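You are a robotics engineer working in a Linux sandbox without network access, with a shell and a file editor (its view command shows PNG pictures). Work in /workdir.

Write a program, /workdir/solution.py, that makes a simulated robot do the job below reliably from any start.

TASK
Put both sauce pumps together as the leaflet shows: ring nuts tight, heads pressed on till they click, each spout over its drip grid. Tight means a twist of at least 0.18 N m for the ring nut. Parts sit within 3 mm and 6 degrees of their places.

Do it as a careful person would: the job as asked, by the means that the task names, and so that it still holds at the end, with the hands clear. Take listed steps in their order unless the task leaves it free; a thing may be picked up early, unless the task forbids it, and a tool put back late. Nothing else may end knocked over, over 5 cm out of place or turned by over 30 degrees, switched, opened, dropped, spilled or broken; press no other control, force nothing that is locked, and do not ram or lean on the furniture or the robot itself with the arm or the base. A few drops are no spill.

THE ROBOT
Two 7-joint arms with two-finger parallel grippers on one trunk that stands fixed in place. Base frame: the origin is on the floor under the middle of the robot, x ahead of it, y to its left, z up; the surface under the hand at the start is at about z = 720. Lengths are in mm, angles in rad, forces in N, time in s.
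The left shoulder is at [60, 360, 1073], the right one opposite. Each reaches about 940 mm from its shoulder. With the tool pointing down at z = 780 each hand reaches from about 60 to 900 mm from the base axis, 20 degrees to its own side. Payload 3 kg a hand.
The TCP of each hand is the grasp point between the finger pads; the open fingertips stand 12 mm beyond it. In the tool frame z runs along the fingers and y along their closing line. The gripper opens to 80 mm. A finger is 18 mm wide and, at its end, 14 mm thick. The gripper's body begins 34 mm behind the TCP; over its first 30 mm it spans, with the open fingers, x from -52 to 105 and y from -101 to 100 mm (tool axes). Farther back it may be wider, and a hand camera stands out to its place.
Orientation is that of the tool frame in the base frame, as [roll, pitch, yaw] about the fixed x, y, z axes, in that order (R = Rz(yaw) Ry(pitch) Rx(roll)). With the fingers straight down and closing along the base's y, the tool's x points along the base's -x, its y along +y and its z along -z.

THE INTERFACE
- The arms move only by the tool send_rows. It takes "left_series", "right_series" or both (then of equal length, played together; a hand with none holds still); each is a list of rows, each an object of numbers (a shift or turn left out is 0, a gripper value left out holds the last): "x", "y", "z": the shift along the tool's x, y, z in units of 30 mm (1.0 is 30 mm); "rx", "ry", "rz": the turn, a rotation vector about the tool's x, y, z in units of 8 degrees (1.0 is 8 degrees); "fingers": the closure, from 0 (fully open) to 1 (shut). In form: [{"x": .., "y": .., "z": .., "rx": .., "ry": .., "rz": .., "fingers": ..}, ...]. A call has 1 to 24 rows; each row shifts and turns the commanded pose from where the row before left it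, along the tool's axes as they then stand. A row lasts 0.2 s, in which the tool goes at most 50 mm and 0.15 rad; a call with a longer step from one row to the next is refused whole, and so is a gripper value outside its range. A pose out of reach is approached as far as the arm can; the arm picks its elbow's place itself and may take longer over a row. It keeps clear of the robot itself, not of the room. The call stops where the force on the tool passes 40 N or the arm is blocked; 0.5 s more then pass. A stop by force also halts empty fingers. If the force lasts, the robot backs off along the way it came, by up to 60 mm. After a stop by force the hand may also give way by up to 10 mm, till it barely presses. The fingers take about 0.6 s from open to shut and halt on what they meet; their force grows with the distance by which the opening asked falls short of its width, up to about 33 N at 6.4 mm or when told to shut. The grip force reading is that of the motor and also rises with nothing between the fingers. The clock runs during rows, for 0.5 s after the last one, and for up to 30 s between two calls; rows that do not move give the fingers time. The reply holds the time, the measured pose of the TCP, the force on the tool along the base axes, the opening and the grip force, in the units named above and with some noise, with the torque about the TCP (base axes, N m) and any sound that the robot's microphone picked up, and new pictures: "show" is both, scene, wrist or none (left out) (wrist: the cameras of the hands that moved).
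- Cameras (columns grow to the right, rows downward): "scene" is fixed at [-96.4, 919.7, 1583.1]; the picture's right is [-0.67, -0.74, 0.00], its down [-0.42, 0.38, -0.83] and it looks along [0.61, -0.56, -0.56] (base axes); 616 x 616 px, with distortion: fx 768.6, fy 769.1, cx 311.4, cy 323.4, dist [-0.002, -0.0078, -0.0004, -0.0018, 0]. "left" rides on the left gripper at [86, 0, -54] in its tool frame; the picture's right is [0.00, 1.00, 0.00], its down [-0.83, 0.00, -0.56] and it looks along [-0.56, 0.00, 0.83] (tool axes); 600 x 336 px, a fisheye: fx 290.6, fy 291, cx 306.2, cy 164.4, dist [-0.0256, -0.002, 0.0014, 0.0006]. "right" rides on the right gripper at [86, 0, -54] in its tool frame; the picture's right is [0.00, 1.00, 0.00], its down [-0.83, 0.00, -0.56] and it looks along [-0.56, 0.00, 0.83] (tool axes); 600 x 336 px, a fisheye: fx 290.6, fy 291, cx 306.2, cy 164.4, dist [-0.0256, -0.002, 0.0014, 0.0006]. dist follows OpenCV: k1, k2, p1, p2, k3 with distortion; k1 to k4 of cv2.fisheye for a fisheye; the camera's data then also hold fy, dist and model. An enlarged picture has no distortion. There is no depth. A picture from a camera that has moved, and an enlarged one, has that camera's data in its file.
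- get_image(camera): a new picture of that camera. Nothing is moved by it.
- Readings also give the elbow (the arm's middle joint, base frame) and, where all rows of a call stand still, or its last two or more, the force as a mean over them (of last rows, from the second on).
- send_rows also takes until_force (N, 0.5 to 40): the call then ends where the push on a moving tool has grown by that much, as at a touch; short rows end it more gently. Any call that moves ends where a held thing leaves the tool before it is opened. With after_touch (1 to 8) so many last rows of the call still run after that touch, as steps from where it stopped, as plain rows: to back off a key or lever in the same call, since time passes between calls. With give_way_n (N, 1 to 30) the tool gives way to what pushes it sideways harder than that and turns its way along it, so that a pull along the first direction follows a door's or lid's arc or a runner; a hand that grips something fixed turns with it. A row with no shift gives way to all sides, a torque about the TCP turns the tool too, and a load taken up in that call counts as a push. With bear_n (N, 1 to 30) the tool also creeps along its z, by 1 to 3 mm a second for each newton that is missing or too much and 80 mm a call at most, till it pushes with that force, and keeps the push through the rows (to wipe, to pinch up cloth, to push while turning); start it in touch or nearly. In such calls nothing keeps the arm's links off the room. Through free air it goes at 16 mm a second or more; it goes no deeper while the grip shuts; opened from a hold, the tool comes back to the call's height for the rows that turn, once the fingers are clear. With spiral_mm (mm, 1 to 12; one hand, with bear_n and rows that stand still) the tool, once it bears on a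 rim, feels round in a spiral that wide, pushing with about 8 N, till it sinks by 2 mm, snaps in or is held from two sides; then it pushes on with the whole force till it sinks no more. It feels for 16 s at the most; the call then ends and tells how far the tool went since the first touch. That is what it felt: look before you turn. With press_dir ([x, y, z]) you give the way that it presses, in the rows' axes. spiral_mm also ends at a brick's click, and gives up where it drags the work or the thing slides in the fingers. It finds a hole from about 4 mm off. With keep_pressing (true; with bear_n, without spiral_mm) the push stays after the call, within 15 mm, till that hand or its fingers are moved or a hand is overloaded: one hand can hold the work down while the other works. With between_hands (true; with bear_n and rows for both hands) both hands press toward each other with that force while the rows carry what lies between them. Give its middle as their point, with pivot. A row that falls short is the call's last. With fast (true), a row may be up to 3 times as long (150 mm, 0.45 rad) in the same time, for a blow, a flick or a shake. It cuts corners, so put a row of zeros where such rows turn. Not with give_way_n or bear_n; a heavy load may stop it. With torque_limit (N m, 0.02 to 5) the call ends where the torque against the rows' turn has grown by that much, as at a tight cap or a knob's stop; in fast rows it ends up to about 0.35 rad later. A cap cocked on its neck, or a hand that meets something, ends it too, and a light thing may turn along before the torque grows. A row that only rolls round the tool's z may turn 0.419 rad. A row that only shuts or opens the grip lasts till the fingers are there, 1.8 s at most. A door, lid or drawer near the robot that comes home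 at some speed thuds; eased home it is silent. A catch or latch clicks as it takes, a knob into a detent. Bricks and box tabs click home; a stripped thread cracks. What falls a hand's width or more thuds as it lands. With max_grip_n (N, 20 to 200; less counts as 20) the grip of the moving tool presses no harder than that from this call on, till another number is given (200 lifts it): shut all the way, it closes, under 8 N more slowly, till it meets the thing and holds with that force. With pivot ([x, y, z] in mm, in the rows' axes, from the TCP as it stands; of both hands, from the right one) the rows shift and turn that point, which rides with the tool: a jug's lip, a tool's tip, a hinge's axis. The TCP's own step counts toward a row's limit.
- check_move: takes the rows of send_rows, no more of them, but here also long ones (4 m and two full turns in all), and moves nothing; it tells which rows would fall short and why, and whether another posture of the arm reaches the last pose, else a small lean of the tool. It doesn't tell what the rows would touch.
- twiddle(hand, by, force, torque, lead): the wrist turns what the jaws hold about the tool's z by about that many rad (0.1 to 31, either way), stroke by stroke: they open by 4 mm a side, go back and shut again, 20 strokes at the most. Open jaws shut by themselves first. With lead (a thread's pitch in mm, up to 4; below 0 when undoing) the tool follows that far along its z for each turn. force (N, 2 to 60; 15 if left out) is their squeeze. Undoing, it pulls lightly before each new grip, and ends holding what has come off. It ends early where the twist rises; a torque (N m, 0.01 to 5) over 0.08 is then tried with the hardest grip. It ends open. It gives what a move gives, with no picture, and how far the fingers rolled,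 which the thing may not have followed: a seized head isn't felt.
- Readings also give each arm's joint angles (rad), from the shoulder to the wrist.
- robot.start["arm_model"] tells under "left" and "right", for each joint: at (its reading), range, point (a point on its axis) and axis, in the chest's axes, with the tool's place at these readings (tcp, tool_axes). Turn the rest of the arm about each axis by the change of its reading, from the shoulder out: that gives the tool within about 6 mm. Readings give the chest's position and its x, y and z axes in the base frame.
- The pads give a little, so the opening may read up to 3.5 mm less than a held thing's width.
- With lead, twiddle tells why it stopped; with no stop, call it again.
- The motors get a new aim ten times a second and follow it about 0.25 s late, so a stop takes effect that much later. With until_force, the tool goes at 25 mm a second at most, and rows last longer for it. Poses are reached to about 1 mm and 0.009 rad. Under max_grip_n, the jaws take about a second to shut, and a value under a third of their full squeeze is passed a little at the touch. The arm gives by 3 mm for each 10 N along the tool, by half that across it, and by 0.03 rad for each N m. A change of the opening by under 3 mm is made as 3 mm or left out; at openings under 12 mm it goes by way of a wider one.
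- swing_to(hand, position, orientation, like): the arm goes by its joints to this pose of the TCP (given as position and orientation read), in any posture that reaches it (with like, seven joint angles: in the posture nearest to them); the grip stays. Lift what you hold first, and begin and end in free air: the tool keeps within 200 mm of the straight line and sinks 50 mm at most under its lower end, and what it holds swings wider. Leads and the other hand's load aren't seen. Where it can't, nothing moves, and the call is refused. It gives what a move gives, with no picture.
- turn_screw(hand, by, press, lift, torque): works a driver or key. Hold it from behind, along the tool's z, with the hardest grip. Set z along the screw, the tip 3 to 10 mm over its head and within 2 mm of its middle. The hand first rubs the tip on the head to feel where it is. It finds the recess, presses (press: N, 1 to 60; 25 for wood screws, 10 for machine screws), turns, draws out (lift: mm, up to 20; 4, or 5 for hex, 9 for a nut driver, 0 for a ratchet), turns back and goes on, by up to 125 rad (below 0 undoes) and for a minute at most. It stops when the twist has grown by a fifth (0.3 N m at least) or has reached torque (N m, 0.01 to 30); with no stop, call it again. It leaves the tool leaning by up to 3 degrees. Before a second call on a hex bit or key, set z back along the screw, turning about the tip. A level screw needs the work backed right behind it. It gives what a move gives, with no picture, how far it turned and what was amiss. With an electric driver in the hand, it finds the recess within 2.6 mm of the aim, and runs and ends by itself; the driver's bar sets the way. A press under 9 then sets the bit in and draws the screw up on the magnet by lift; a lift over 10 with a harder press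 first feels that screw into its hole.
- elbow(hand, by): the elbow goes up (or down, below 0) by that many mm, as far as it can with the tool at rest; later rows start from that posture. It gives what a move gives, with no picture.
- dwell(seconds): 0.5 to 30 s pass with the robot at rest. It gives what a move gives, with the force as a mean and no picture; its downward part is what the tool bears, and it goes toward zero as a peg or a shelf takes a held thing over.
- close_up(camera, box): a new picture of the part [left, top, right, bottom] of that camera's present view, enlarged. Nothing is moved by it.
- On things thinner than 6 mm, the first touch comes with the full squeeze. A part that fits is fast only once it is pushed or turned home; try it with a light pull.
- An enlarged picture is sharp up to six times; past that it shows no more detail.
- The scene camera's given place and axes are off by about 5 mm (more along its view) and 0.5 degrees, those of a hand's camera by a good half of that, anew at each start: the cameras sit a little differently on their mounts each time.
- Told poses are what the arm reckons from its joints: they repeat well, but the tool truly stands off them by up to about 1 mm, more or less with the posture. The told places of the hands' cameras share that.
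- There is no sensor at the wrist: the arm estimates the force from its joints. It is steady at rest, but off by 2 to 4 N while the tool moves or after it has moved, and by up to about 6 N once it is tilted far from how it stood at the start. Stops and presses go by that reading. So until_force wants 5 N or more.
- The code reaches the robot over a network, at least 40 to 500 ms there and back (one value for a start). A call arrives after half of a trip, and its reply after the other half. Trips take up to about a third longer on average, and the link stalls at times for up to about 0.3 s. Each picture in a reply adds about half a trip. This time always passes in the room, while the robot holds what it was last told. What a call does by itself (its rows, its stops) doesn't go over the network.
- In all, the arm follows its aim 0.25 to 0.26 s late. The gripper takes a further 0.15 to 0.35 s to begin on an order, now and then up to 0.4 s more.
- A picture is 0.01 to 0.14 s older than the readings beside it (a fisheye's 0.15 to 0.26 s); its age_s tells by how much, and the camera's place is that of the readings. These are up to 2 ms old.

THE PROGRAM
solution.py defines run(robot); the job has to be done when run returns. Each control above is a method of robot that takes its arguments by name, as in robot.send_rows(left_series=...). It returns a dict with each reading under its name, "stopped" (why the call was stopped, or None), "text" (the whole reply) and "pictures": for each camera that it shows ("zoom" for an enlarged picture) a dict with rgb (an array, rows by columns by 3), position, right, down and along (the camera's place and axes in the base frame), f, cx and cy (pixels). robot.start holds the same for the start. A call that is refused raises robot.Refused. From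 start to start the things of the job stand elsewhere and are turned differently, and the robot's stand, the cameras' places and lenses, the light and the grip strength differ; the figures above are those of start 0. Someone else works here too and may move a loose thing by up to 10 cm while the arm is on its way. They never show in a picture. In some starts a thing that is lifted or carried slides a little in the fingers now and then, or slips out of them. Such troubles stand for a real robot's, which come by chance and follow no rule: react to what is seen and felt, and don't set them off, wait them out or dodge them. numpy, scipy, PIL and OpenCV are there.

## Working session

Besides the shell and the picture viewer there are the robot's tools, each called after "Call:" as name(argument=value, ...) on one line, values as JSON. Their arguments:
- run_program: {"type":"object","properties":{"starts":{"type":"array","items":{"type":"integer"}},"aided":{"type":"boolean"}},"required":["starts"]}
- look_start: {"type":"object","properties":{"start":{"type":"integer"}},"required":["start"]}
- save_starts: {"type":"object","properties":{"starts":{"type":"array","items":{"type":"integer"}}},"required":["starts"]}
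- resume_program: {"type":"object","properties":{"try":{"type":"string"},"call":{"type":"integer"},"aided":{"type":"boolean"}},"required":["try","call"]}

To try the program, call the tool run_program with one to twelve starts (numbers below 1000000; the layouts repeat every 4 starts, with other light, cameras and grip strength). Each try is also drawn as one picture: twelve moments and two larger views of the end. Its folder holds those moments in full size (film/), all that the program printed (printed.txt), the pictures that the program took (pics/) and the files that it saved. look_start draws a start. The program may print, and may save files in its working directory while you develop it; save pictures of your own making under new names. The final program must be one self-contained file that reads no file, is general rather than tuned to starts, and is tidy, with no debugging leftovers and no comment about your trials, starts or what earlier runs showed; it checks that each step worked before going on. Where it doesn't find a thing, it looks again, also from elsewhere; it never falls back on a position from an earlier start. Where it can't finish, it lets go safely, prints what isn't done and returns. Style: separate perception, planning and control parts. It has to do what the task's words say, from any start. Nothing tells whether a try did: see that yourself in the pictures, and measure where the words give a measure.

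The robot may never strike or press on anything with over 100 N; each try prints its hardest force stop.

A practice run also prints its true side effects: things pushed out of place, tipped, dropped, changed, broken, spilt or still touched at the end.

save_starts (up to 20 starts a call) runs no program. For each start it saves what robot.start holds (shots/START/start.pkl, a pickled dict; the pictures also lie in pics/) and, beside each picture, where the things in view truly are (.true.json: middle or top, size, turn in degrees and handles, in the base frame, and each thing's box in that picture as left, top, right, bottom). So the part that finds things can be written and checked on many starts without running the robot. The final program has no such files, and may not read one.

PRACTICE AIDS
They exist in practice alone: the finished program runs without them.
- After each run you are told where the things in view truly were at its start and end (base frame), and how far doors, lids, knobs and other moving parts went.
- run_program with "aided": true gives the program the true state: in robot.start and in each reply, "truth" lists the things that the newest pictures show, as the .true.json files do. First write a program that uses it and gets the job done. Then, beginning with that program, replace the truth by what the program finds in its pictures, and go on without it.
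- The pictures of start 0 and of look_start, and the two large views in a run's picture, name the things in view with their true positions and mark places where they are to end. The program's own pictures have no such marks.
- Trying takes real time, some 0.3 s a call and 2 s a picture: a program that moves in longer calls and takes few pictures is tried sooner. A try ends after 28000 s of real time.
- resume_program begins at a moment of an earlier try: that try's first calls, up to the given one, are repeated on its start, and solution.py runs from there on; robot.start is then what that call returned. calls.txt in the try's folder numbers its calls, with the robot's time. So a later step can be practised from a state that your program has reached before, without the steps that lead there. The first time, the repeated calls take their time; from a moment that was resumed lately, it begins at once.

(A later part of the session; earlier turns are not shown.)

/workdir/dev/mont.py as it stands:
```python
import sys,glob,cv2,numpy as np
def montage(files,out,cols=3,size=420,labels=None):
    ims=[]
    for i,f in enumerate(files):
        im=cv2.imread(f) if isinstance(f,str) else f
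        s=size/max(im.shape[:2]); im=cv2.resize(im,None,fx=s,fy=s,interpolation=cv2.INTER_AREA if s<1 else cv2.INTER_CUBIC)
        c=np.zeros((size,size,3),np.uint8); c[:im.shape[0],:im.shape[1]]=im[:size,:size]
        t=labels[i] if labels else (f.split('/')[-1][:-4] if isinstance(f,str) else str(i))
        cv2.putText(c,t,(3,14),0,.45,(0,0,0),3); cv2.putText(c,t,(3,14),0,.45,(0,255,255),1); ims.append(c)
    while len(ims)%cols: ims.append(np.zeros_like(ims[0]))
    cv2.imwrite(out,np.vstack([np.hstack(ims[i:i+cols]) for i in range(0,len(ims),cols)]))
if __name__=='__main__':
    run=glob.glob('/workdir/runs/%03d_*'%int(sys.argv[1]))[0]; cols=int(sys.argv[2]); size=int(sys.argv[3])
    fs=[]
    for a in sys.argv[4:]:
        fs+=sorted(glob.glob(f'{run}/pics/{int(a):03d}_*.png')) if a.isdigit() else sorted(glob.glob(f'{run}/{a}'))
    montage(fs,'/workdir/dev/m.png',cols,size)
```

```bash
cd /workdir; cat src/h_job.py; cat dev/tail.py dev/build.py dev/env.py
```

```text
# ======================================================================================
# CONTROL 3: fitting a part
# ======================================================================================

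CLUTCH_GRIP, TIGHT_TORQUE, STOP_TORQUE = 20, 0.25, 0.38
LEAST_TURN, TEST_TURN, MOST_STROKES = 800, 24, 26


class Fitting:
    """One step of the leaflet on one pump, from fetching the part to checking its place."""

    def __init__(self, bench, pump, step):
        self.bench, self.scene, self.pump, self.step = bench, bench.scene, pump, step
        self.guide, self.failed, self.fast, self.turned = pump.parts[step.guide], [], False, 0
        self.hand = self.part = self.transfer = self.spin = self.landing = None

    def carry_out(self):
        if self.step.name in self.pump.parts:
            self.take_hold_again()
        else:
            self.fetch()
            self.line_up()
            self.insert()
        self.fasten()
        self.bench.let_go(self.hand, self.part)
        self.check()

    def place(self, height, base):
        return self.pump.pose(self.step, height, base) @ self.spin

    def over(self, height):
        """The tool's pose that has the load on its way in, at that height."""
        return self.hand.holding(self.place(height, self.guide))

    def fetch(self):
        passed = [self.guide] if self.step.guide == "plunger" else []
        goal = Goal(self.pump.pose(self.step, self.step.stop, self.guide), passed, self.failed)
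        self.transfer = self.bench.fetch(self.step.kinds[self.pump.tint], goal)
        self.hand, self.part, self.spin = self.transfer.hand, self.transfer.part, goal.pose.inverse() @ self.transfer.goal
        self.failed, self.fast, self.turned = self.failed + [(self.transfer.goal @ self.transfer.grasp).R], False, 0

    def see_guide(self, view, reach):
        """Corrects the guide's place from a view, and returns whether that shows it."""
        pose, score = refit(self.guide, view, self.scene, reach)
        note("guide", Part(self.guide.kind, pose), view, self.scene.bodies(self.guide), self.guide.pose, score, "exposure %.2f" % view.exposure(self.guide, self.scene.bodies()))  #dev
        if score > GOOD_MATCH:
            self.scene.put(self.guide, pose.at_height(self.guide.pose.p[2]))
        return score > GOOD_MATCH

    def line_up(self):
        """Brings the part over its way in, seeing both in the same pictures from ever nearer."""
        hand, mouth, seen = self.hand, self.step.mouth, False
        self.bench.travel(hand, self.over(mouth + 70))
        for gap in (70, 38, 8):
            hand.trim(self.over(mouth + gap), 1.2 if gap < 70 else 3)
            both = np.vstack([self.part.outline(), self.guide.outline(self.guide.shape.height - 30)])
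            view = hand.photograph(None if gap == 70 or self.guide is self.scene.station else both)
            self.bench.check_load(hand, view, 9 if gap == 70 else 6)
            seen |= self.see_guide(view, 2 if seen else 6)
            if gap < 70 and not seen:
                self.scene.forget(self.scene.station)
                raise Setback(f"the {self.guide.kind.name} does not show where it should")
            self.check_room()
        hand.trim(self.over(mouth + 3))

    def check_room(self):
        """Makes sure that the hand can still take the part to its stop, if that has slid in the fingers."""
        slide, passed = self.hand.hold @ self.transfer.grasp, [self.guide] * (self.step.guide == "plunger")
        if slide.distance(Pose()) > 3 or slide.angle(Pose()) > 4:
            if hand_cost(self.hand, self.over(self.step.stop), Relief(self.scene, self.part, *passed)) == np.inf:
                raise Setback(f"the {self.part.kind.name} has slid too far in the fingers")

    def lower(self):
        """Lowers the part, slowly where it may touch, and returns whether it got to its stop."""
        hand, step = self.hand, self.step
        legs = [(step.mouth - 6, 1.0), (step.stop + 5, 3.0)] if step.mouth - step.stop > 12 else []
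        legs.append((step.stop - 5 * step.lands, 1.0))
        touched = any(hand.feel(self.over(height), pace) for height, pace in legs if self.over(height).p[2] < hand.pose.p[2])
        short = hand.pose.p[2] - self.over(step.stop).p[2]
        note("lowered", step.name, touched, "short %.1f" % short, hand.force)  #dev
        return short < 3.5 if step.lands else short < 1 or not touched

    def insert(self):
        """Takes the part down to its stop, feeling round for the way in if it catches."""
        if not self.lower():
            self.hand.press(8, spiral_mm=3)
            self.scene.put(self.guide, self.guide.pose.shifted((self.hand.pose.p - self.over(0).p) * [1, 1, 0]))
            if not self.lower():
                raise Setback(f"the {self.part.kind.name} does not go to its place")
        self.landing, self.hand.load = self.part.pose @ self.transfer.grasp, None
        self.part.pose, self.part.seat = self.place(self.step.rest, self.guide), self.pump.seat(self.step, self.step.rest)
        self.pump.parts[self.step.name] = self.part

    def take_hold_again(self):
        """Grips the part once more as it was gripped when it landed."""
        self.hand.open(self.transfer.width + 2 * FINGER_PLAY)
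        self.bench.travel(self.hand, self.landing.raised(50))
        self.hand.trim(self.landing.raised(35))
        if self.hand.feel(self.landing.raised(-2), 3.0):
            raise Setback(f"the fingers met something beside the {self.part.kind.name}")
        self.hand.shut(self.transfer.width)

    def fasten(self):
        if self.part.kind is NUT:
            self.screw_down()
        elif self.part.kind in HEADS.values():
            self.press_on()

    def screw_down(self):
        """Turns the nut down with a light grip, which slips before the thread is strained.

        Once the nut seems tight, slow turns with the full grip have to bear that out."""
        hand, centre, start, signs = self.hand, self.part.pose.p, self.landing, 0
        hand.press(5, rows=3)
        for stroke in range(MOST_STROKES):
            new_signs = self.twist(centre, TEST_TURN, 1) if signs else self.twist(centre, NUT.stroke, 6)
            signs = signs + new_signs if new_signs and self.turned > LEAST_TURN else 0
            if signs >= 4:
                return
            hand.orbit(start.turned(about("z", wrap(hand.pose.yaw - start.yaw)), centre), start, centre, 6)
            if not stroke:
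                start = self.deepest(start)
            hand.trim(start, 0.9)
            hand.shut(self.transfer.width, FULL_GRIP if signs else CLUTCH_GRIP)
        raise Setback("the ring nut does not come tight")

    def deepest(self, pose):
        """The pose, lowered till the open hand's palm nearly touches the plunger's stem."""
        self.hand.feel(pose.raised(-6), 0.5)
        note("deepest", self.hand.pose.p[2] - self.scene.height, pose.p[2] - self.scene.height)  #dev
        return pose.at_height(self.hand.pose.p[2] + 0.4)

    def twist(self, centre, turn, pace):
        """Turns the nut on and lets it go. Returns 2 if its torque stopped the hand, 1 if that was high, else 0."""
        hand, start = self.hand, self.hand.aim
        stopped = hand.orbit(start, start.turned(about("z", -turn), centre), centre, pace, torque_limit=STOP_TORQUE)
        self.turned, torque = self.turned + turn, hand.moment[2]
        hand.open(hand.gape)
        note("twist", turn, "%.2f - %.2f" % (torque, hand.moment[2]))  #dev
        return 2 if stopped else int(torque - hand.moment[2] > TIGHT_TORQUE)

    def press_on(self):
        """Turns the spout to the front and presses the head ever harder, till it clicks."""
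        hand, error = self.hand, wrap(self.place(0, self.guide).yaw - self.part.pose.yaw)
        if abs(error) > 2:
            hand.move(hand.pose.turned(about("z", error), self.part.pose.p))
        hand.clicked = self.fast
        for force in (12, 18, 24, 30, 30):
            if not hand.clicked:
                hand.press(force, rows=5)
        if not hand.clicked:
            hand.glide(hand.pose.raised(-10), 0.5)
        note("clicked", hand.clicked, hand.pose.p[2] - self.landing.p[2])  #dev
        hand.press(3, rows=3)
        self.fast = hand.clicked
        if not self.fast:
            raise Setback("the head does not click")

    def review(self, view):
        """Whether a view shows the part, and whether at its place, measured from the datum in the same picture."""
        part, known = self.part, self.pump.parts[self.step.datum]
        datum = Part(known.kind, known.pose)
        datum.seat, (datum.pose, score) = known.seat, refit(known, view, self.scene, 6)
        note("datum", datum, view, self.scene.bodies(known), known.pose, score)  #dev
        if known is self.scene.station and score > 0.75:
            self.scene.put(known, datum.pose.at_height(known.pose.p[2]))
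        place = self.place(self.step.rest, datum if score > GOOD_MATCH else known)
        if part.kind in (BALL, SPRING):
            seen = score > GOOD_MATCH and (holds_ball(datum, view) if part.kind is BALL else holds_spring(datum, place, view))
            return seen, seen
        score = find_near(part, place, view, self.scene.bodies())
        note("review", part, view, self.scene.bodies(), place, score)  #dev
        return score > GOOD_MATCH, score > GOOD_MATCH and sits_at(part, place, view)

    def check(self):
        """Looks at the part, from several sides if need be. If it is amiss, the step is set up to be done again."""
        hand, part, datum, sights, found = self.hand, self.part, self.pump.parts[self.step.datum], [], None
        inside = part.kind in (BALL, SPRING)
        for span in (190, 150, 240):
            if inside:
                self.bench.look_at(hand, datum.pose.apply(80 * UP), slant=10 * (part.kind is SPRING), span=span - 40)
            else:
                self.bench.look_at(hand, part.middle, slant=45, span=span + 50 * (datum.kind is STATION), avoid=sights)
            shown = datum.outline(80) if inside else np.vstack([part.outline(), datum.outline(datum.shape.height - 30)])
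            view = hand.photograph(None if datum.kind is STATION else shown)
            seen, right = self.review(view)
            found, part.pose = part.pose if seen else found, self.place(self.step.rest, self.guide)
            if right:
                return
            sights.append(unit(part.middle - view.camera.p))
        part.pose = found or part.pose
        if not found or part.kind not in (NUT, *HEADS.values()):
            del self.pump.parts[self.step.name]
            part.seat = None
        if not found:
            self.scene.forget(part)
        raise Setback(f"the {part.kind.name} is not seen at its place")


# ======================================================================================
# THE JOB
# ======================================================================================

ATTEMPTS = 8


class Job:
    """The leaflet's steps in their order, each on both pumps."""

    def __init__(self, robot):
        self.bench, self.pumps, self.done = Bench(robot), [], 0

    def find_pumps(self):
        views, scene = self.bench.survey(), self.bench.scene
        if scene.station is None:
            raise Setback("the sauce station is nowhere to be seen")
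        self.pumps = [Pump(scene.station, side, scene.label_tint(views, side)) for side in (1, -1)]

    def tasks(self):
        return [(step, pump) for step in LEAFLET for pump in self.pumps]

    def persist(self, fitting):
        """Carries a step out, taking it up anew after each setback."""
        for attempt in range(ATTEMPTS):
            try:
                if attempt:
                    self.bench.free_hands()
                    self.bench.seek()
                return fitting.carry_out()
            except Setback as setback:
                note("SETBACK", setback)  #dev
                print(f"{fitting.step.name} of the {fitting.pump.tint} pump: {setback}")
        raise Setback(f"the {fitting.step.name} could not be fitted")

    def work(self):
        if not self.pumps:
            self.find_pumps()
        for step, pump in self.tasks()[self.done:]:
            checkpoint(self)  #dev
            self.persist(Fitting(self.bench, pump, step))
            self.done += 1
        checkpoint(self)  #dev

    def withdraw(self):
        """Lets go of everything and takes the hands clear."""
        if self.done < len(self.tasks()):
            self.bench.free_hands()
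        for hand in self.bench.hands:
            self.bench.park(hand)


def run(robot):
    job = Job(robot)
    for phase in (job.work, job.withdraw):
        try:
            phase()
        except Setback as setback:
            print(f"Stopped: {setback}.")
    left = [f"{step.name} of the {pump.tint} pump" for step, pump in job.tasks()[job.done:]] if job.pumps else ["everything"]
    print("Not done: " + ", ".join(left) if left else "Both pumps are put together.")


# ---------------- development harness ----------------
import os, pickle, time, traceback, copyreg, sys
np.set_printoptions(precision=2, suppress=True, linewidth=200)
DEV = dict(n=0, t=0.0, pic=0, base=0)
_KINDS = {k.name: k for k in [STATION] + [k for k, _ in INVENTORY]}
_LOG = None


def log(*a):
    global _LOG
    _LOG = _LOG or open('log.txt', 'a', buffering=1)
    print(f"[{DEV['n']}|{DEV['t']:.0f}]", *a, file=_LOG)


def _draw(view, body, others, before):
    im = view.rgb[..., ::-1].copy()
    for pose, col in ((body.pose, (0, 255, 0)),):
        b = Body(body.shape, pose)
        P, T, w = view.edges(b, [o for o in others if o is not body], 7 / view.scale(b.middle))
        for u in view.project(P):
            cv2.circle(im, (int(u[0] * 16), int(u[1] * 16)), 12, col, -1, cv2.LINE_AA, 4)
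    return im


def note(what, *a):
    if what == 'route':
        for T in a[0]:
            p, q = T.part.pose @ T.grasp, T.goal @ T.grasp
            log('  route', T.part.kind.name, T.hand.side, 'cost %.1f tilt %.0f yaw %.0f->%.0f' % (T.cost, np.degrees(np.arcsin(-T.grasp.R[2, 0])), wrap(p.yaw + 180), wrap(q.yaw + 180)), 'to', T.goal.p.round())
    elif what == 'survey':
        log('* survey', *a[:2])
        with open(f"survey{DEV['n']:04d}.pkl", 'wb') as f:
            _Pick(f).dump([v.raw for v in a[2]])
    elif len(a) >= 5 and isinstance(a[1], View):
        body, view, others, before, score = a[:5]
        DEV['pic'] += 1
        name = f"o{DEV['n']:04d}_{DEV['pic'] % 10}"
        cv2.imwrite(name + '.jpg', _draw(view, body, others, before), [1, 92])
        d = body.pose.p - before.p
        r = np.degrees(rotation_vector(body.pose.R @ before.R.T))
        log(f'* {what} {body.kind.name} {score:.2f} at', body.pose.p.round(1), 'moved', d.round(1), 'turned', r.round(1), 'lean %.1f' % body.pose.lean, name, *a[5:])
        with open(name + '.pkl', 'wb') as f:
            _Pick(f).dump(dict(body=body, before=before, others=list(others), view=_slim(view)))
    else:
        log('*', what, *a)


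def _slim(view):
    c = view.tool @ view.lens
    return dict(picture=dict(jpg=cv2.imencode('.png', view.rgb)[1] if False else None, position=c.p, right=c.R[:, 0], down=c.R[:, 1], along=c.R[:, 2], f=view.focal, cx=view.centre[0], cy=view.centre[1]),
                file=getattr(view, 'file', None), tool=view.tool, opening=view.fingers[0].shape.solids[0].high[1] * -2, mount=view.mount)


_view_init = View.__init__


def _init(self, picture, *a):
    _view_init(self, picture, *a)
    self.file = picture.get('file')
    self.raw = ({k: v for k, v in picture.items() if k != 'rgb'}, a[0], a[1], 'left' if a[0].p[1] > -999 and a[2] is DEV.get('left_mount') else id(a[2]))


View.__init__ = _init


class _Pick(pickle.Pickler):
    def persistent_id(self, o):
        if isinstance(o, Kind): return ('kind', o.name)
        if isinstance(o, Spy): return ('robot', 0)
        if isinstance(o, Shape):
            for k in _KINDS.values():
                if k.shape is o: return ('shape', k.name)
        if isinstance(o, type) and globals().get(o.__name__) is o and o.__module__ == Pose.__module__: return ('class', o.__name__)
        return None


class _Unpick(pickle.Unpickler):
    def persistent_load(self, i):
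        return {'kind': lambda: _KINDS[i[1]], 'shape': lambda: _KINDS[i[1]].shape, 'robot': lambda: DEV.get('robot'), 'class': lambda: globals()[i[1]]}[i[0]]()


def checkpoint(job, tag=''):
    with open(f"job{DEV['n']:04d}.pkl", 'wb') as f:
        _Pick(f).dump(job)
    log('==== checkpoint', job.done, tag, 'call', DEV['n'], 'real %.0f cpu %.0f' % (time.time() - DEV['t0'], time.process_time()))


class Spy:
    def __init__(self, robot):
        self.r, self.start, self.Refused = robot, robot.start, robot.Refused

    def __getattr__(self, name):
        def call(**k):
            try:
                r = getattr(self.r, name)(**k)
            except self.r.Refused as e:
                log('REFUSED', name, e); raise
            DEV['n'] += 1
            DEV['t'] = r.get('time', DEV['t'])
            for key, pic in (r.get('pictures') or {}).items():
                pic['file'] = os.path.abspath(f"p{DEV['n']:04d}_{key}.jpg")
                cv2.imwrite(pic['file'], np.asarray(pic['rgb'])[..., ::-1], [1, 97])
            h = k.get('hand') or ('left' if 'left_series' in k else 'right' if 'right_series' in k else None)
            if h:
                rows = k.get(h + '_series', [])
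                opts = {a: b for a, b in k.items() if a not in ('hand', 'position', 'orientation', 'like', h + '_series')}
                if rows and 'fingers' in rows[-1]: opts['fingers'] = round(rows[-1]['fingers'], 2)
                extra = ' | '.join(l for l in r['text'].split('\n') if l and not l.startswith(('time', 'left_', 'right_', 'chest')) and 'joints allow' not in l)
                if rows != [{}] or extra or r['stopped']:
                    log(name[:5], h[0], len(rows), opts or '', np.array(r[h + '_position']), 'F', np.array(r[h + '_contact_force']), 'M', np.array(r[h + '_moment']), 'w', r[h + '_grip_width'],
                        'STOP:' + r['stopped'] if r['stopped'] else '', extra, np.array(r[h + '_joint angles']).round(1) if name == 'swing_to' else '')
            return r
        return call


_run = run


def run(robot):
    DEV['t0'] = time.time()
    spy = DEV['robot'] = Spy(robot)
    try:
        if RESUME:
            with open(RESUME, 'rb') as f:
                job = _Unpick(f).load()
            DEV['n'] = int(RESUME[-8:-4])
            exec(RESUME_CODE or 'job.work()', globals(), dict(job=job))
        else:
            _run(spy)
    except Exception:
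        log(traceback.format_exc()); print(traceback.format_exc()[-600:])
    log('END real %.0f cpu %.0f' % (time.time() - DEV['t0'], time.process_time()))
    print('\n' * 1200)
import glob,sys,re
src=''.join(open(f).read() for f in sorted(glob.glob('/workdir/src/[a-y]_*.py')))
a=sys.argv[1:]
if a[:1]==['final']:
    src=''.join(l for l in src.splitlines(True) if not l.rstrip().endswith('#dev'))
else:
    res=None
    if a:
        res=glob.glob(f'/workdir/runs/{a[0]}*/job{int(a[1]):04d}.pkl')[0]
    src+=open('/workdir/dev/tail.py').read()+(open(a[2]).read() if len(a)>2 else '')+f'\nRESUME={res!r}\nRESUME_CODE={"experiment(job)" if len(a)>2 else None!r}\n'
open('/workdir/solution.py','w').write(src); compile(src,'s','exec'); print(len(src.splitlines()),'lines')
import glob,pickle,json,time,sys
for _f in sorted(glob.glob('/workdir/src/[a-y]_*.py')): exec(compile(open(_f).read(),_f,'exec'))
from mont import montage
np.set_printoptions(precision=2,suppress=True,linewidth=170)
def draw(view,bodies,others=(),scale=1,color=(0,255,0)):
    im=cv2.resize(view.rgb[...,::-1].copy(),None,fx=scale,fy=scale,interpolation=cv2.INTER_CUBIC)
    for b in bodies:
        P,T,w=view.edges(b,others,5/view.scale(b.middle))
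        for u in view.project(P):
            u=(u+.5)*scale-.5; cv2.circle(im,(int(u[0]*16),int(u[1]*16)),10,color,-1,cv2.LINE_AA,4)
    return im
def truth(s): return json.load(open(glob.glob(f'/workdir/shots/{s}/pics/*scene*.true.json')[0]))['things']
def survey_views(s):
    mounts={'left':Pose(),'right':Pose()}; V=[]
    for n in (4,8,11,15,18,21,25,28,31):
        d=pickle.load(open(f'/workdir/runs/010_start{s}/v{n:03d}.pkl','rb')); h=d['cam']; st=d['state']
        tp=Pose(st[h+'_position'],Rotation.from_euler('xyz',st[h+'_orientation']).as_matrix())
        s0=pickle.load(open(f'/workdir/shots/{s}/start.pkl','rb')); lens=Pose(s0[h+'_position'],Rotation.from_euler('xyz',s0[h+'_orientation']).as_matrix()).local(s0['pictures'][h]['position'])
        tp=tp.shifted(d['pic']['position']-tp.apply(lens)); V.append(View(d['pic'],tp,80,mounts[h]))
    return V,mounts

KINDS={k.name:k for k in [STATION]+[k for k,_ in INVENTORY]}

def layout(i):
    P,g=pickle.load(open(f'/workdir/dev/lay{i}.pkl','rb')); sc=Scene(); P=[Part(KINDS[n],Pose(p,R)) for n,p,R in P]; sc.station,sc.parts,sc.ground=P[0],P[1:],g; return sc

exec(open('/workdir/dev/tail.py').read().split('def checkpoint')[0].replace('isinstance(o, Spy)','False'))
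def note(*a): pass
def case(run,name):
    d=_Unpick(open(glob.glob(f'/workdir/runs/{run}*/{name}*.pkl')[0],'rb')).load(); v=d['view']; pic=v['picture']; pic['rgb']=cv2.imread(v['file'])[...,::-1].copy()
    d['view']=View(pic,v['tool'],v['opening'],v['mount']); return d
def job_at(run,n): return _Unpick(open(glob.glob(f'/workdir/runs/{run}*/job{n:04d}.pkl')[0],'rb')).load()
```

```bash
cd /workdir; python3 dev/build.py; df -h /workdir | tail -1; du -sh runs
```

```text
2154 lines
/dev/vda        252G  2.3G   79G   3% /
820M	runs
```

Call:
run_program(starts=[21,22,25,26,28,29,30,31])

```text
start 21: the program ran to its end; ended at 1330 s after 1033 calls; force stops 0; side effects: none; picture: runs/021_start21/film.png
truly, at the start (base frame, mm): sauce station middle [790.0, 208.0, 769.0], turned -94.0 degrees; drip grid middle [637.0, 274.0, 730.0], turned -101.0 degrees; pump lid middle [845.0, 405.0, 738.0], turned -87.0 degrees; pump barrel middle [945.0, 540.0, 766.0], turned -116.0 degrees; valve ball middle [586.0, 194.0, 738.0], turned -70.0 degrees; spring middle [789.0, -148.0, 748.0], turned -104.0 degrees; plunger middle [707.0, 564.0, 762.0], turned -64.0 degrees; portion collar middle [741.0, 28.0, 729.0], turned -104.0 degrees; drip grid middle [607.0, 67.0, 730.0], turned -87.0 degrees; pump lid middle [844.0, -31.0, 738.0], turned -72.0 degrees; pump barrel middle [868.0, -183.0, 769.0], turned -94.0 degrees; valve ball middle [602.0, 152.0, 738.0], turned -70.0 degrees; spring middle [703.0, -140.0, 748.0], turned -72.0 degrees; plunger middle [815.0, 535.0, 762.0], turned -101.0 degrees; portion collar middle [662.0, 57.0, 729.0], turned -104.0 degrees; ring nut middle [741.0, 411.0, 736.0], turned -81.0 degrees
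truly, at the end (base frame, mm): sauce station middle [790.0, 208.0, 769.0], turned -94.0 degrees; drip grid middle [736.0, 270.0, 738.0], turned 87.0 degrees; pump lid middle [823.0, 264.0, 823.0], turned -5.0 degrees; pump barrel middle [815.0, 148.0, 805.0], turned -117.0 degrees; valve ball middle [815.0, 148.0, 769.0], turned -153.0 degrees; spring middle [816.0, 149.0, 791.0], turned -96.0 degrees; plunger middle [822.0, 265.0, 856.0], turned 20.0 degrees; portion collar middle [815.0, 148.0, 861.0], turned -168.0 degrees; drip grid middle [729.0, 155.0, 738.0], turned 86.0 degrees; pump lid middle [815.0, 149.0, 823.0], turned -94.0 degrees; pump barrel middle [823.0, 264.0, 805.0], turned -42.0 degrees; valve ball middle [823.0, 264.0, 769.0], turned -177.0 degrees; spring middle [823.0, 264.0, 791.0], turned -62.0 degrees; plunger middle [814.0, 148.0, 856.0], turned -164.0 degrees; portion collar middle [822.0, 265.0, 861.0], turned -137.0 degrees; ring nut middle [815.0, 149.0, 842.0], turned -106.0 degrees
drip grid of the yellow pump: the drip grid has slid too far in the fingers
drip grid of the yellow pump: the drip grid has slid too far in the fingers
ring nut of the red pump: the ring nut is not where it was
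Both pumps are put together.

start 22: the program ran to its end; ended at 1248 s after 941 calls; force stops 0; side effects: none; picture: runs/021_start22/film.png
truly, at the start (base frame, mm): sauce station middle [820.0, 188.0, 769.0], turned -104.0 degrees; drip grid middle [598.0, 346.0, 730.0], turned -91.0 degrees; pump lid middle [890.0, 416.0, 738.0], turned -94.0 degrees; pump barrel middle [875.0, 562.0, 769.0], turned -89.0 degrees; valve ball middle [588.0, 192.0, 738.0], turned -56.0 degrees; spring middle [779.0, -140.0, 748.0], turned -113.0 degrees; plunger middle [785.0, 425.0, 762.0], turned -121.0 degrees; portion collar middle [779.0, 5.0, 729.0], turned -111.0 degrees; drip grid middle [620.0, 86.0, 730.0], turned -89.0 degrees; pump lid middle [879.0, -42.0, 738.0], turned -94.0 degrees; pump barrel middle [888.0, -143.0, 769.0], turned -125.0 degrees; valve ball middle [613.0, 155.0, 738.0], turned -56.0 degrees; spring middle [779.0, -188.0, 748.0], turned -98.0 degrees; plunger middle [746.0, 534.0, 762.0], turned -57.0 degrees; portion collar middle [731.0, 16.0, 729.0], turned -74.0 degrees; ring nut middle [700.0, 368.0, 736.0], turned -88.0 degrees
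truly, at the end (base frame, mm): sauce station middle [820.0, 188.0, 769.0], turned -104.0 degrees; drip grid middle [750.0, 146.0, 738.0], turned 75.0 degrees; pump lid middle [862.0, 237.0, 823.0], turned -104.0 degrees; pump barrel middle [833.0, 124.0, 805.0], turned -110.0 degrees; valve ball middle [833.0, 124.0, 769.0], turned 70.0 degrees; spring middle [834.0, 125.0, 791.0], turned -154.0 degrees; plunger middle [862.0, 237.0, 856.0], turned 146.0 degrees; portion collar middle [833.0, 124.0, 861.0], turned -148.0 degrees; drip grid middle [778.0, 258.0, 738.0], turned -104.0 degrees; pump lid middle [833.0, 124.0, 823.0], turned 75.0 degrees; pump barrel middle [862.0, 237.0, 805.0], turned -69.0 degrees; valve ball middle [862.0, 237.0, 769.0], turned 4.0 degrees; spring middle [863.0, 238.0, 791.0], turned -131.0 degrees; plunger middle [833.0, 124.0, 856.0], turned -20.0 degrees; portion collar middle [861.0, 238.0, 861.0], turned -96.0 degrees; ring nut middle [862.0, 237.0, 842.0], turned 40.0 degrees
Both pumps are put together.

start 25: the program ran to its end; ended at 1688 s after 1002 calls; force stops 0; side effects: none; picture: runs/021_start25/film.png
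truly, at the start (base frame, mm): sauce station middle [790.0, 208.0, 769.0], turned -94.0 degrees; drip grid middle [637.0, 274.0, 730.0], turned -101.0 degrees; pump lid middle [845.0, 405.0, 738.0], turned -87.0 degrees; pump barrel middle [945.0, 540.0, 766.0], turned -116.0 degrees; valve ball middle [586.0, 194.0, 738.0], turned -70.0 degrees; spring middle [789.0, -148.0, 748.0], turned -104.0 degrees; plunger middle [707.0, 564.0, 762.0], turned -64.0 degrees; portion collar middle [741.0, 28.0, 729.0], turned -104.0 degrees; drip grid middle [607.0, 67.0, 730.0], turned -87.0 degrees; pump lid middle [844.0, -31.0, 738.0], turned -72.0 degrees; pump barrel middle [868.0, -183.0, 769.0], turned -94.0 degrees; valve ball middle [602.0, 152.0, 738.0], turned -70.0 degrees; spring middle [703.0, -140.0, 748.0], turned -72.0 degrees; plunger middle [815.0, 535.0, 762.0], turned -101.0 degrees; portion collar middle [662.0, 57.0, 729.0], turned -104.0 degrees; ring nut middle [741.0, 411.0, 736.0], turned -81.0 degrees
truly, at the end (base frame, mm): sauce station middle [790.0, 208.0, 769.0], turned -94.0 degrees; drip grid middle [744.0, 274.0, 744.0], turned 85.0 degrees; pump lid middle [823.0, 265.0, 823.0], turned -4.0 degrees; pump barrel middle [815.0, 149.0, 805.0], turned -118.0 degrees; valve ball middle [815.0, 149.0, 769.0], turned -133.0 degrees; spring middle [817.0, 149.0, 791.0], turned -59.0 degrees; plunger middle [822.0, 265.0, 856.0], turned -26.0 degrees; portion collar middle [815.0, 149.0, 861.0], turned -106.0 degrees; drip grid middle [727.0, 153.0, 738.0], turned 87.0 degrees; pump lid middle [815.0, 149.0, 823.0], turned -94.0 degrees; pump barrel middle [823.0, 265.0, 805.0], turned -39.0 degrees; valve ball middle [823.0, 265.0, 769.0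], turned -1.0 degrees; spring middle [823.0, 265.0, 791.0], turned -56.0 degrees; plunger middle [815.0, 149.0, 856.0], turned 75.0 degrees; portion collar middle [822.0, 264.0, 861.0], turned -139.0 degrees; ring nut middle [823.0, 265.0, 842.0], turned 27.0 degrees
ring nut of the yellow pump: the ring nut slipped out of the fingers
collar of the yellow pump: the portion collar slipped out of the fingers
head of the red pump: the red head is not where it was
Both pumps are put together.

start 26: the program ran to its end; ended at 323 s after 269 calls; force stops 0; side effects: none; picture: runs/021_start26/film.png
truly, at the start (base frame, mm): sauce station middle [820.0, 188.0, 769.0], turned -104.0 degrees; drip grid middle [598.0, 346.0, 730.0], turned -91.0 degrees; pump lid middle [890.0, 416.0, 738.0], turned -94.0 degrees; pump barrel middle [875.0, 562.0, 769.0], turned -89.0 degrees; valve ball middle [588.0, 192.0, 738.0], turned -56.0 degrees; spring middle [779.0, -140.0, 748.0], turned -113.0 degrees; plunger middle [785.0, 425.0, 762.0], turned -121.0 degrees; portion collar middle [779.0, 5.0, 729.0], turned -111.0 degrees; drip grid middle [620.0, 86.0, 730.0], turned -89.0 degrees; pump lid middle [879.0, -42.0, 738.0], turned -94.0 degrees; pump barrel middle [888.0, -143.0, 769.0], turned -125.0 degrees; valve ball middle [613.0, 155.0, 738.0], turned -56.0 degrees; spring middle [779.0, -188.0, 748.0], turned -98.0 degrees; plunger middle [746.0, 534.0, 762.0], turned -57.0 degrees; portion collar middle [731.0, 16.0, 729.0], turned -74.0 degrees; ring nut middle [700.0, 368.0, 736.0], turned -88.0 degrees
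truly, at the end (base frame, mm): sauce station middle [820.0, 188.0, 769.0], turned -104.0 degrees; drip grid middle [757.0, 143.0, 742.0], turned 76.0 degrees; pump lid middle [863.0, 236.0, 823.0], turned -104.0 degrees; pump barrel middle [875.0, 562.0, 769.0], turned -89.0 degrees; valve ball middle [588.0, 192.0, 738.0], turned -56.0 degrees; spring middle [779.0, -140.0, 748.0], turned -113.0 degrees; plunger middle [785.0, 425.0, 762.0], turned -121.0 degrees; portion collar middle [779.0, 5.0, 729.0], turned -111.0 degrees; drip grid middle [778.0, 258.0, 738.0], turned -105.0 degrees; pump lid middle [879.0, -42.0, 738.0], turned -94.0 degrees; pump barrel middle [710.0, -151.0, 769.0], turned -117.0 degrees; valve ball middle [613.0, 155.0, 738.0], turned -56.0 degrees; spring middle [779.0, -188.0, 748.0], turned -98.0 degrees; plunger middle [746.0, 534.0, 762.0], turned -57.0 degrees; portion collar middle [731.0, 16.0, 729.0], turned -74.0 degrees; ring nut middle [700.0, 368.0, 736.0], turned -88.0 degrees
lid of the yellow pump: the fingers met something beside the lid
lid of the yellow pump: the fingers met something beside the lid
lid of the yellow pump: the right hand met something on its way
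lid of the yellow pump: the right hand met something on its way
lid of the yellow pump: the right hand met something on its way
lid of the yellow pump: the right hand met something on its way
lid of the yellow pump: the right hand met something on its way
lid of the yellow pump: the right hand met something on its way
Stopped: the lid could not be fitted.
Not done: lid of the yellow pump, barrel of the red pump, barrel of the yellow pump, ball of the red pump, ball of the yellow pump, spring of the red pump, spring of the yellow pump, plunger of the red pump, plunger of the yellow pump, ring nut of the red pump, ring nut of the yellow pump, collar of the red pump, collar of the yellow pump, head of the red pump, head of the yellow pump

start 28: the program ran to its end; ended at 1423 s after 864 calls; force stops 0; side effects: none; picture: runs/021_start28/film.png
truly, at the start (base frame, mm): sauce station middle [767.0, 184.0, 769.0], turned -87.0 degrees; drip grid middle [618.0, 369.0, 730.0], turned -89.0 degrees; pump lid middle [864.0, 407.0, 738.0], turned -76.0 degrees; pump barrel middle [858.0, 547.0, 769.0], turned -106.0 degrees; valve ball middle [590.0, 227.0, 738.0], turned -100.0 degrees; spring middle [775.0, -67.0, 748.0], turned -104.0 degrees; plunger middle [733.0, 469.0, 762.0], turned -91.0 degrees; portion collar middle [755.0, 16.0, 729.0], turned -83.0 degrees; drip grid middle [617.0, 45.0, 730.0], turned -71.0 degrees; pump lid middle [866.0, -31.0, 738.0], turned -95.0 degrees; pump barrel middle [853.0, -172.0, 769.0], turned -101.0 degrees; valve ball middle [582.0, 184.0, 738.0], turned -100.0 degrees; spring middle [711.0, -128.0, 748.0], turned -108.0 degrees; plunger middle [796.0, 568.0, 762.0], turned -99.0 degrees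; portion collar middle [715.0, 33.0, 729.0], turned -85.0 degrees; ring nut middle [714.0, 388.0, 736.0], turned -116.0 degrees
truly, at the end (base frame, mm): sauce station middle [767.0, 184.0, 769.0], turned -87.0 degrees; drip grid middle [707.0, 238.0, 738.0], turned 93.0 degrees; pump lid middle [793.0, 243.0, 823.0], turned -88.0 degrees; pump barrel middle [799.0, 128.0, 805.0], turned -164.0 degrees; valve ball middle [799.0, 128.0, 769.0], turned -114.0 degrees; spring middle [799.0, 128.0, 791.0], turned -146.0 degrees; plunger middle [793.0, 243.0, 856.0], turned 91.0 degrees; portion collar middle [793.0, 244.0, 861.0], turned -130.0 degrees; drip grid middle [713.0, 123.0, 738.0], turned 93.0 degrees; pump lid middle [799.0, 128.0, 823.0], turned -88.0 degrees; pump barrel middle [793.0, 243.0, 805.0], turned -52.0 degrees; valve ball middle [793.0, 243.0, 769.0], turned -178.0 degrees; spring middle [794.0, 243.0, 791.0], turned -89.0 degrees; plunger middle [799.0, 128.0, 855.0], turned -51.0 degrees; portion collar middle [800.0, 128.0, 861.0], turned -172.0 degrees; ring nut middle [793.0, 243.0, 842.0], turned 64.0 degrees
Both pumps are put together.

start 29: the program ran to its end; ended at 1618 s after 1251 calls; force stops 0; side effects: sp spring on the floor; picture: runs/021_start29/film.png
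truly, at the start (base frame, mm): sauce station middle [790.0, 208.0, 769.0], turned -94.0 degrees; drip grid middle [637.0, 274.0, 730.0], turned -101.0 degrees; pump lid middle [845.0, 405.0, 738.0], turned -87.0 degrees; pump barrel middle [945.0, 540.0, 766.0], turned -116.0 degrees; valve ball middle [586.0, 194.0, 738.0], turned -70.0 degrees; spring middle [789.0, -148.0, 748.0], turned -104.0 degrees; plunger middle [707.0, 564.0, 762.0], turned -64.0 degrees; portion collar middle [741.0, 28.0, 729.0], turned -104.0 degrees; drip grid middle [607.0, 67.0, 730.0], turned -87.0 degrees; pump lid middle [844.0, -31.0, 738.0], turned -72.0 degrees; pump barrel middle [868.0, -183.0, 769.0], turned -94.0 degrees; valve ball middle [602.0, 152.0, 738.0], turned -70.0 degrees; spring middle [703.0, -140.0, 748.0], turned -72.0 degrees; plunger middle [815.0, 535.0, 762.0], turned -101.0 degrees; portion collar middle [662.0, 57.0, 729.0], turned -104.0 degrees; ring nut middle [741.0, 411.0, 736.0], turned -81.0 degrees
truly, at the end (base frame, mm): sauce station middle [790.0, 208.0, 769.0], turned -94.0 degrees; drip grid middle [735.0, 270.0, 738.0], turned 86.0 degrees; pump lid middle [822.0, 265.0, 823.0], turned -4.0 degrees; pump barrel middle [815.0, 148.0, 805.0], turned -119.0 degrees; valve ball middle [815.0, 148.0, 769.0], turned -91.0 degrees; spring middle [1237.0, 538.0, 12.0], turned 177.0 degrees; plunger middle [707.0, 564.0, 762.0], turned -64.0 degrees; portion collar middle [741.0, 28.0, 729.0], turned -104.0 degrees; drip grid middle [729.0, 154.0, 738.0], turned 86.0 degrees; pump lid middle [815.0, 149.0, 823.0], turned -4.0 degrees; pump barrel middle [821.0, 265.0, 805.0], turned -37.0 degrees; valve ball middle [821.0, 265.0, 769.0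], turned 3.0 degrees; spring middle [820.0, 264.0, 791.0], turned -35.0 degrees; plunger middle [815.0, 535.0, 762.0], turned -101.0 degrees; portion collar middle [662.0, 57.0, 729.0], turned -104.0 degrees; ring nut middle [741.0, 411.0, 736.0], turned -81.0 degrees
spring of the yellow pump: the spring slipped out of the fingers
spring of the yellow pump: no spring is to be seen
spring of the yellow pump: no spring is to be seen
spring of the yellow pump: no spring is to be seen
spring of the yellow pump: no spring is to be seen
spring of the yellow pump: no spring is to be seen
spring of the yellow pump: no spring is to be seen
spring of the yellow pump: no spring is to be seen
Stopped: the spring could not be fitted.
Not done: spring of the yellow pump, plunger of the red pump, plunger of the yellow pump, ring nut of the red pump, ring nut of the yellow pump, collar of the red pump, collar of the yellow pump, head of the red pump, head of the yellow pump

start 30: the program ran to its end; ended at 1220 s after 928 calls; force stops 0; side effects: none; picture: runs/021_start30/film.png
truly, at the start (base frame, mm): sauce station middle [820.0, 188.0, 769.0], turned -104.0 degrees; drip grid middle [598.0, 346.0, 730.0], turned -91.0 degrees; pump lid middle [890.0, 416.0, 738.0], turned -94.0 degrees; pump barrel middle [875.0, 562.0, 769.0], turned -89.0 degrees; valve ball middle [588.0, 192.0, 738.0], turned -56.0 degrees; spring middle [779.0, -140.0, 748.0], turned -113.0 degrees; plunger middle [785.0, 425.0, 762.0], turned -121.0 degrees; portion collar middle [779.0, 5.0, 729.0], turned -111.0 degrees; drip grid middle [620.0, 86.0, 730.0], turned -89.0 degrees; pump lid middle [879.0, -42.0, 738.0], turned -94.0 degrees; pump barrel middle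 [888.0, -143.0, 769.0], turned -125.0 degrees; valve ball middle [613.0, 155.0, 738.0], turned -56.0 degrees; spring middle [779.0, -188.0, 748.0], turned -98.0 degrees; plunger middle [746.0, 534.0, 762.0], turned -57.0 degrees; portion collar middle [731.0, 16.0, 729.0], turned -74.0 degrees; ring nut middle [700.0, 368.0, 736.0], turned -88.0 degrees
truly, at the end (base frame, mm): sauce station middle [820.0, 188.0, 769.0], turned -104.0 degrees; drip grid middle [749.0, 146.0, 738.0], turned 75.0 degrees; pump lid middle [862.0, 237.0, 823.0], turned -105.0 degrees; valve ball middle [833.0, 124.0, 769.0], turned -112.0 degrees; spring middle [833.0, 125.0, 791.0], turned -119.0 degrees; plunger middle [861.0, 237.0, 856.0], turned -35.0 degrees; portion collar middle [833.0, 124.0, 861.0], turned -133.0 degrees; drip grid middle [778.0, 257.0, 738.0], turned -104.0 degrees; pump lid middle [833.0, 124.0, 823.0], turned -105.0 degrees; pump barrel middle [862.0, 237.0, 805.0], turned -99.0 degrees; valve ball middle [862.0, 237.0, 769.0], turned -42.0 degrees; spring middle [862.0, 237.0, 791.0], turned -101.0 degrees; plunger middle [833.0, 124.0, 856.0], turned 155.0 degrees; portion collar middle [861.0, 237.0, 861.0], turned -109.0 degrees; ring nut middle [862.0, 237.0, 842.0], turned 38.0 degrees; pump head middle [825.0, 246.0, 894.0], turned -104.0 degrees
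head of the red pump: the red head is not seen at its place
Both pumps are put together.

start 31: the program ran to its end; ended at 1233 s after 940 calls; force stops 0; side effects: none; picture: runs/021_start31/film.png
truly, at the start (base frame, mm): sauce station middle [816.0, 198.0, 769.0], turned -96.0 degrees; drip grid middle [641.0, 326.0, 730.0], turned -64.0 degrees; pump lid middle [881.0, 426.0, 738.0], turned -99.0 degrees; pump barrel middle [886.0, 535.0, 769.0], turned -103.0 degrees; valve ball middle [632.0, 204.0, 738.0], turned -110.0 degrees; spring middle [796.0, -148.0, 748.0], turned -65.0 degrees; plunger middle [734.0, 559.0, 762.0], turned -104.0 degrees; portion collar middle [740.0, -3.0, 729.0], turned -105.0 degrees; drip grid middle [611.0, 75.0, 730.0], turned -83.0 degrees; pump lid middle [871.0, -20.0, 738.0], turned -102.0 degrees; pump barrel middle [858.0, -142.0, 769.0], turned -61.0 degrees; valve ball middle [617.0, 163.0, 738.0], turned -110.0 degrees; spring middle [751.0, -177.0, 748.0], turned -85.0 degrees; plunger middle [802.0, 573.0, 762.0], turned -89.0 degrees; portion collar middle [673.0, 108.0, 729.0], turned -89.0 degrees; ring nut middle [764.0, 422.0, 736.0], turned -58.0 degrees
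truly, at the end (base frame, mm): sauce station middle [816.0, 198.0, 769.0], turned -96.0 degrees; drip grid middle [764.0, 262.0, 738.0], turned 84.0 degrees; pump lid middle [850.0, 253.0, 823.0], turned 174.0 degrees; pump barrel middle [839.0, 137.0, 805.0], turned -120.0 degrees; valve ball middle [850.0, 254.0, 769.0], turned 170.0 degrees; spring middle [840.0, 137.0, 791.0], turned -36.0 degrees; plunger middle [850.0, 253.0, 856.0], turned 92.0 degrees; portion collar middle [838.0, 138.0, 861.0], turned -114.0 degrees; drip grid middle [757.0, 146.0, 742.0], turned 86.0 degrees; pump lid middle [839.0, 138.0, 823.0], turned -96.0 degrees; pump barrel middle [850.0, 254.0, 805.0], turned -32.0 degrees; valve ball middle [839.0, 137.0, 769.0], turned 150.0 degrees; spring middle [850.0, 253.0, 791.0], turned -67.0 degrees; plunger middle [839.0, 138.0, 856.0], turned -134.0 degrees; portion collar middle [850.0, 253.0, 861.0], turned -93.0 degrees; ring nut middle [839.0, 138.0, 842.0], turned 54.0 degrees
collar of the yellow pump: the portion collar is not where it was
Both pumps are put together.
```

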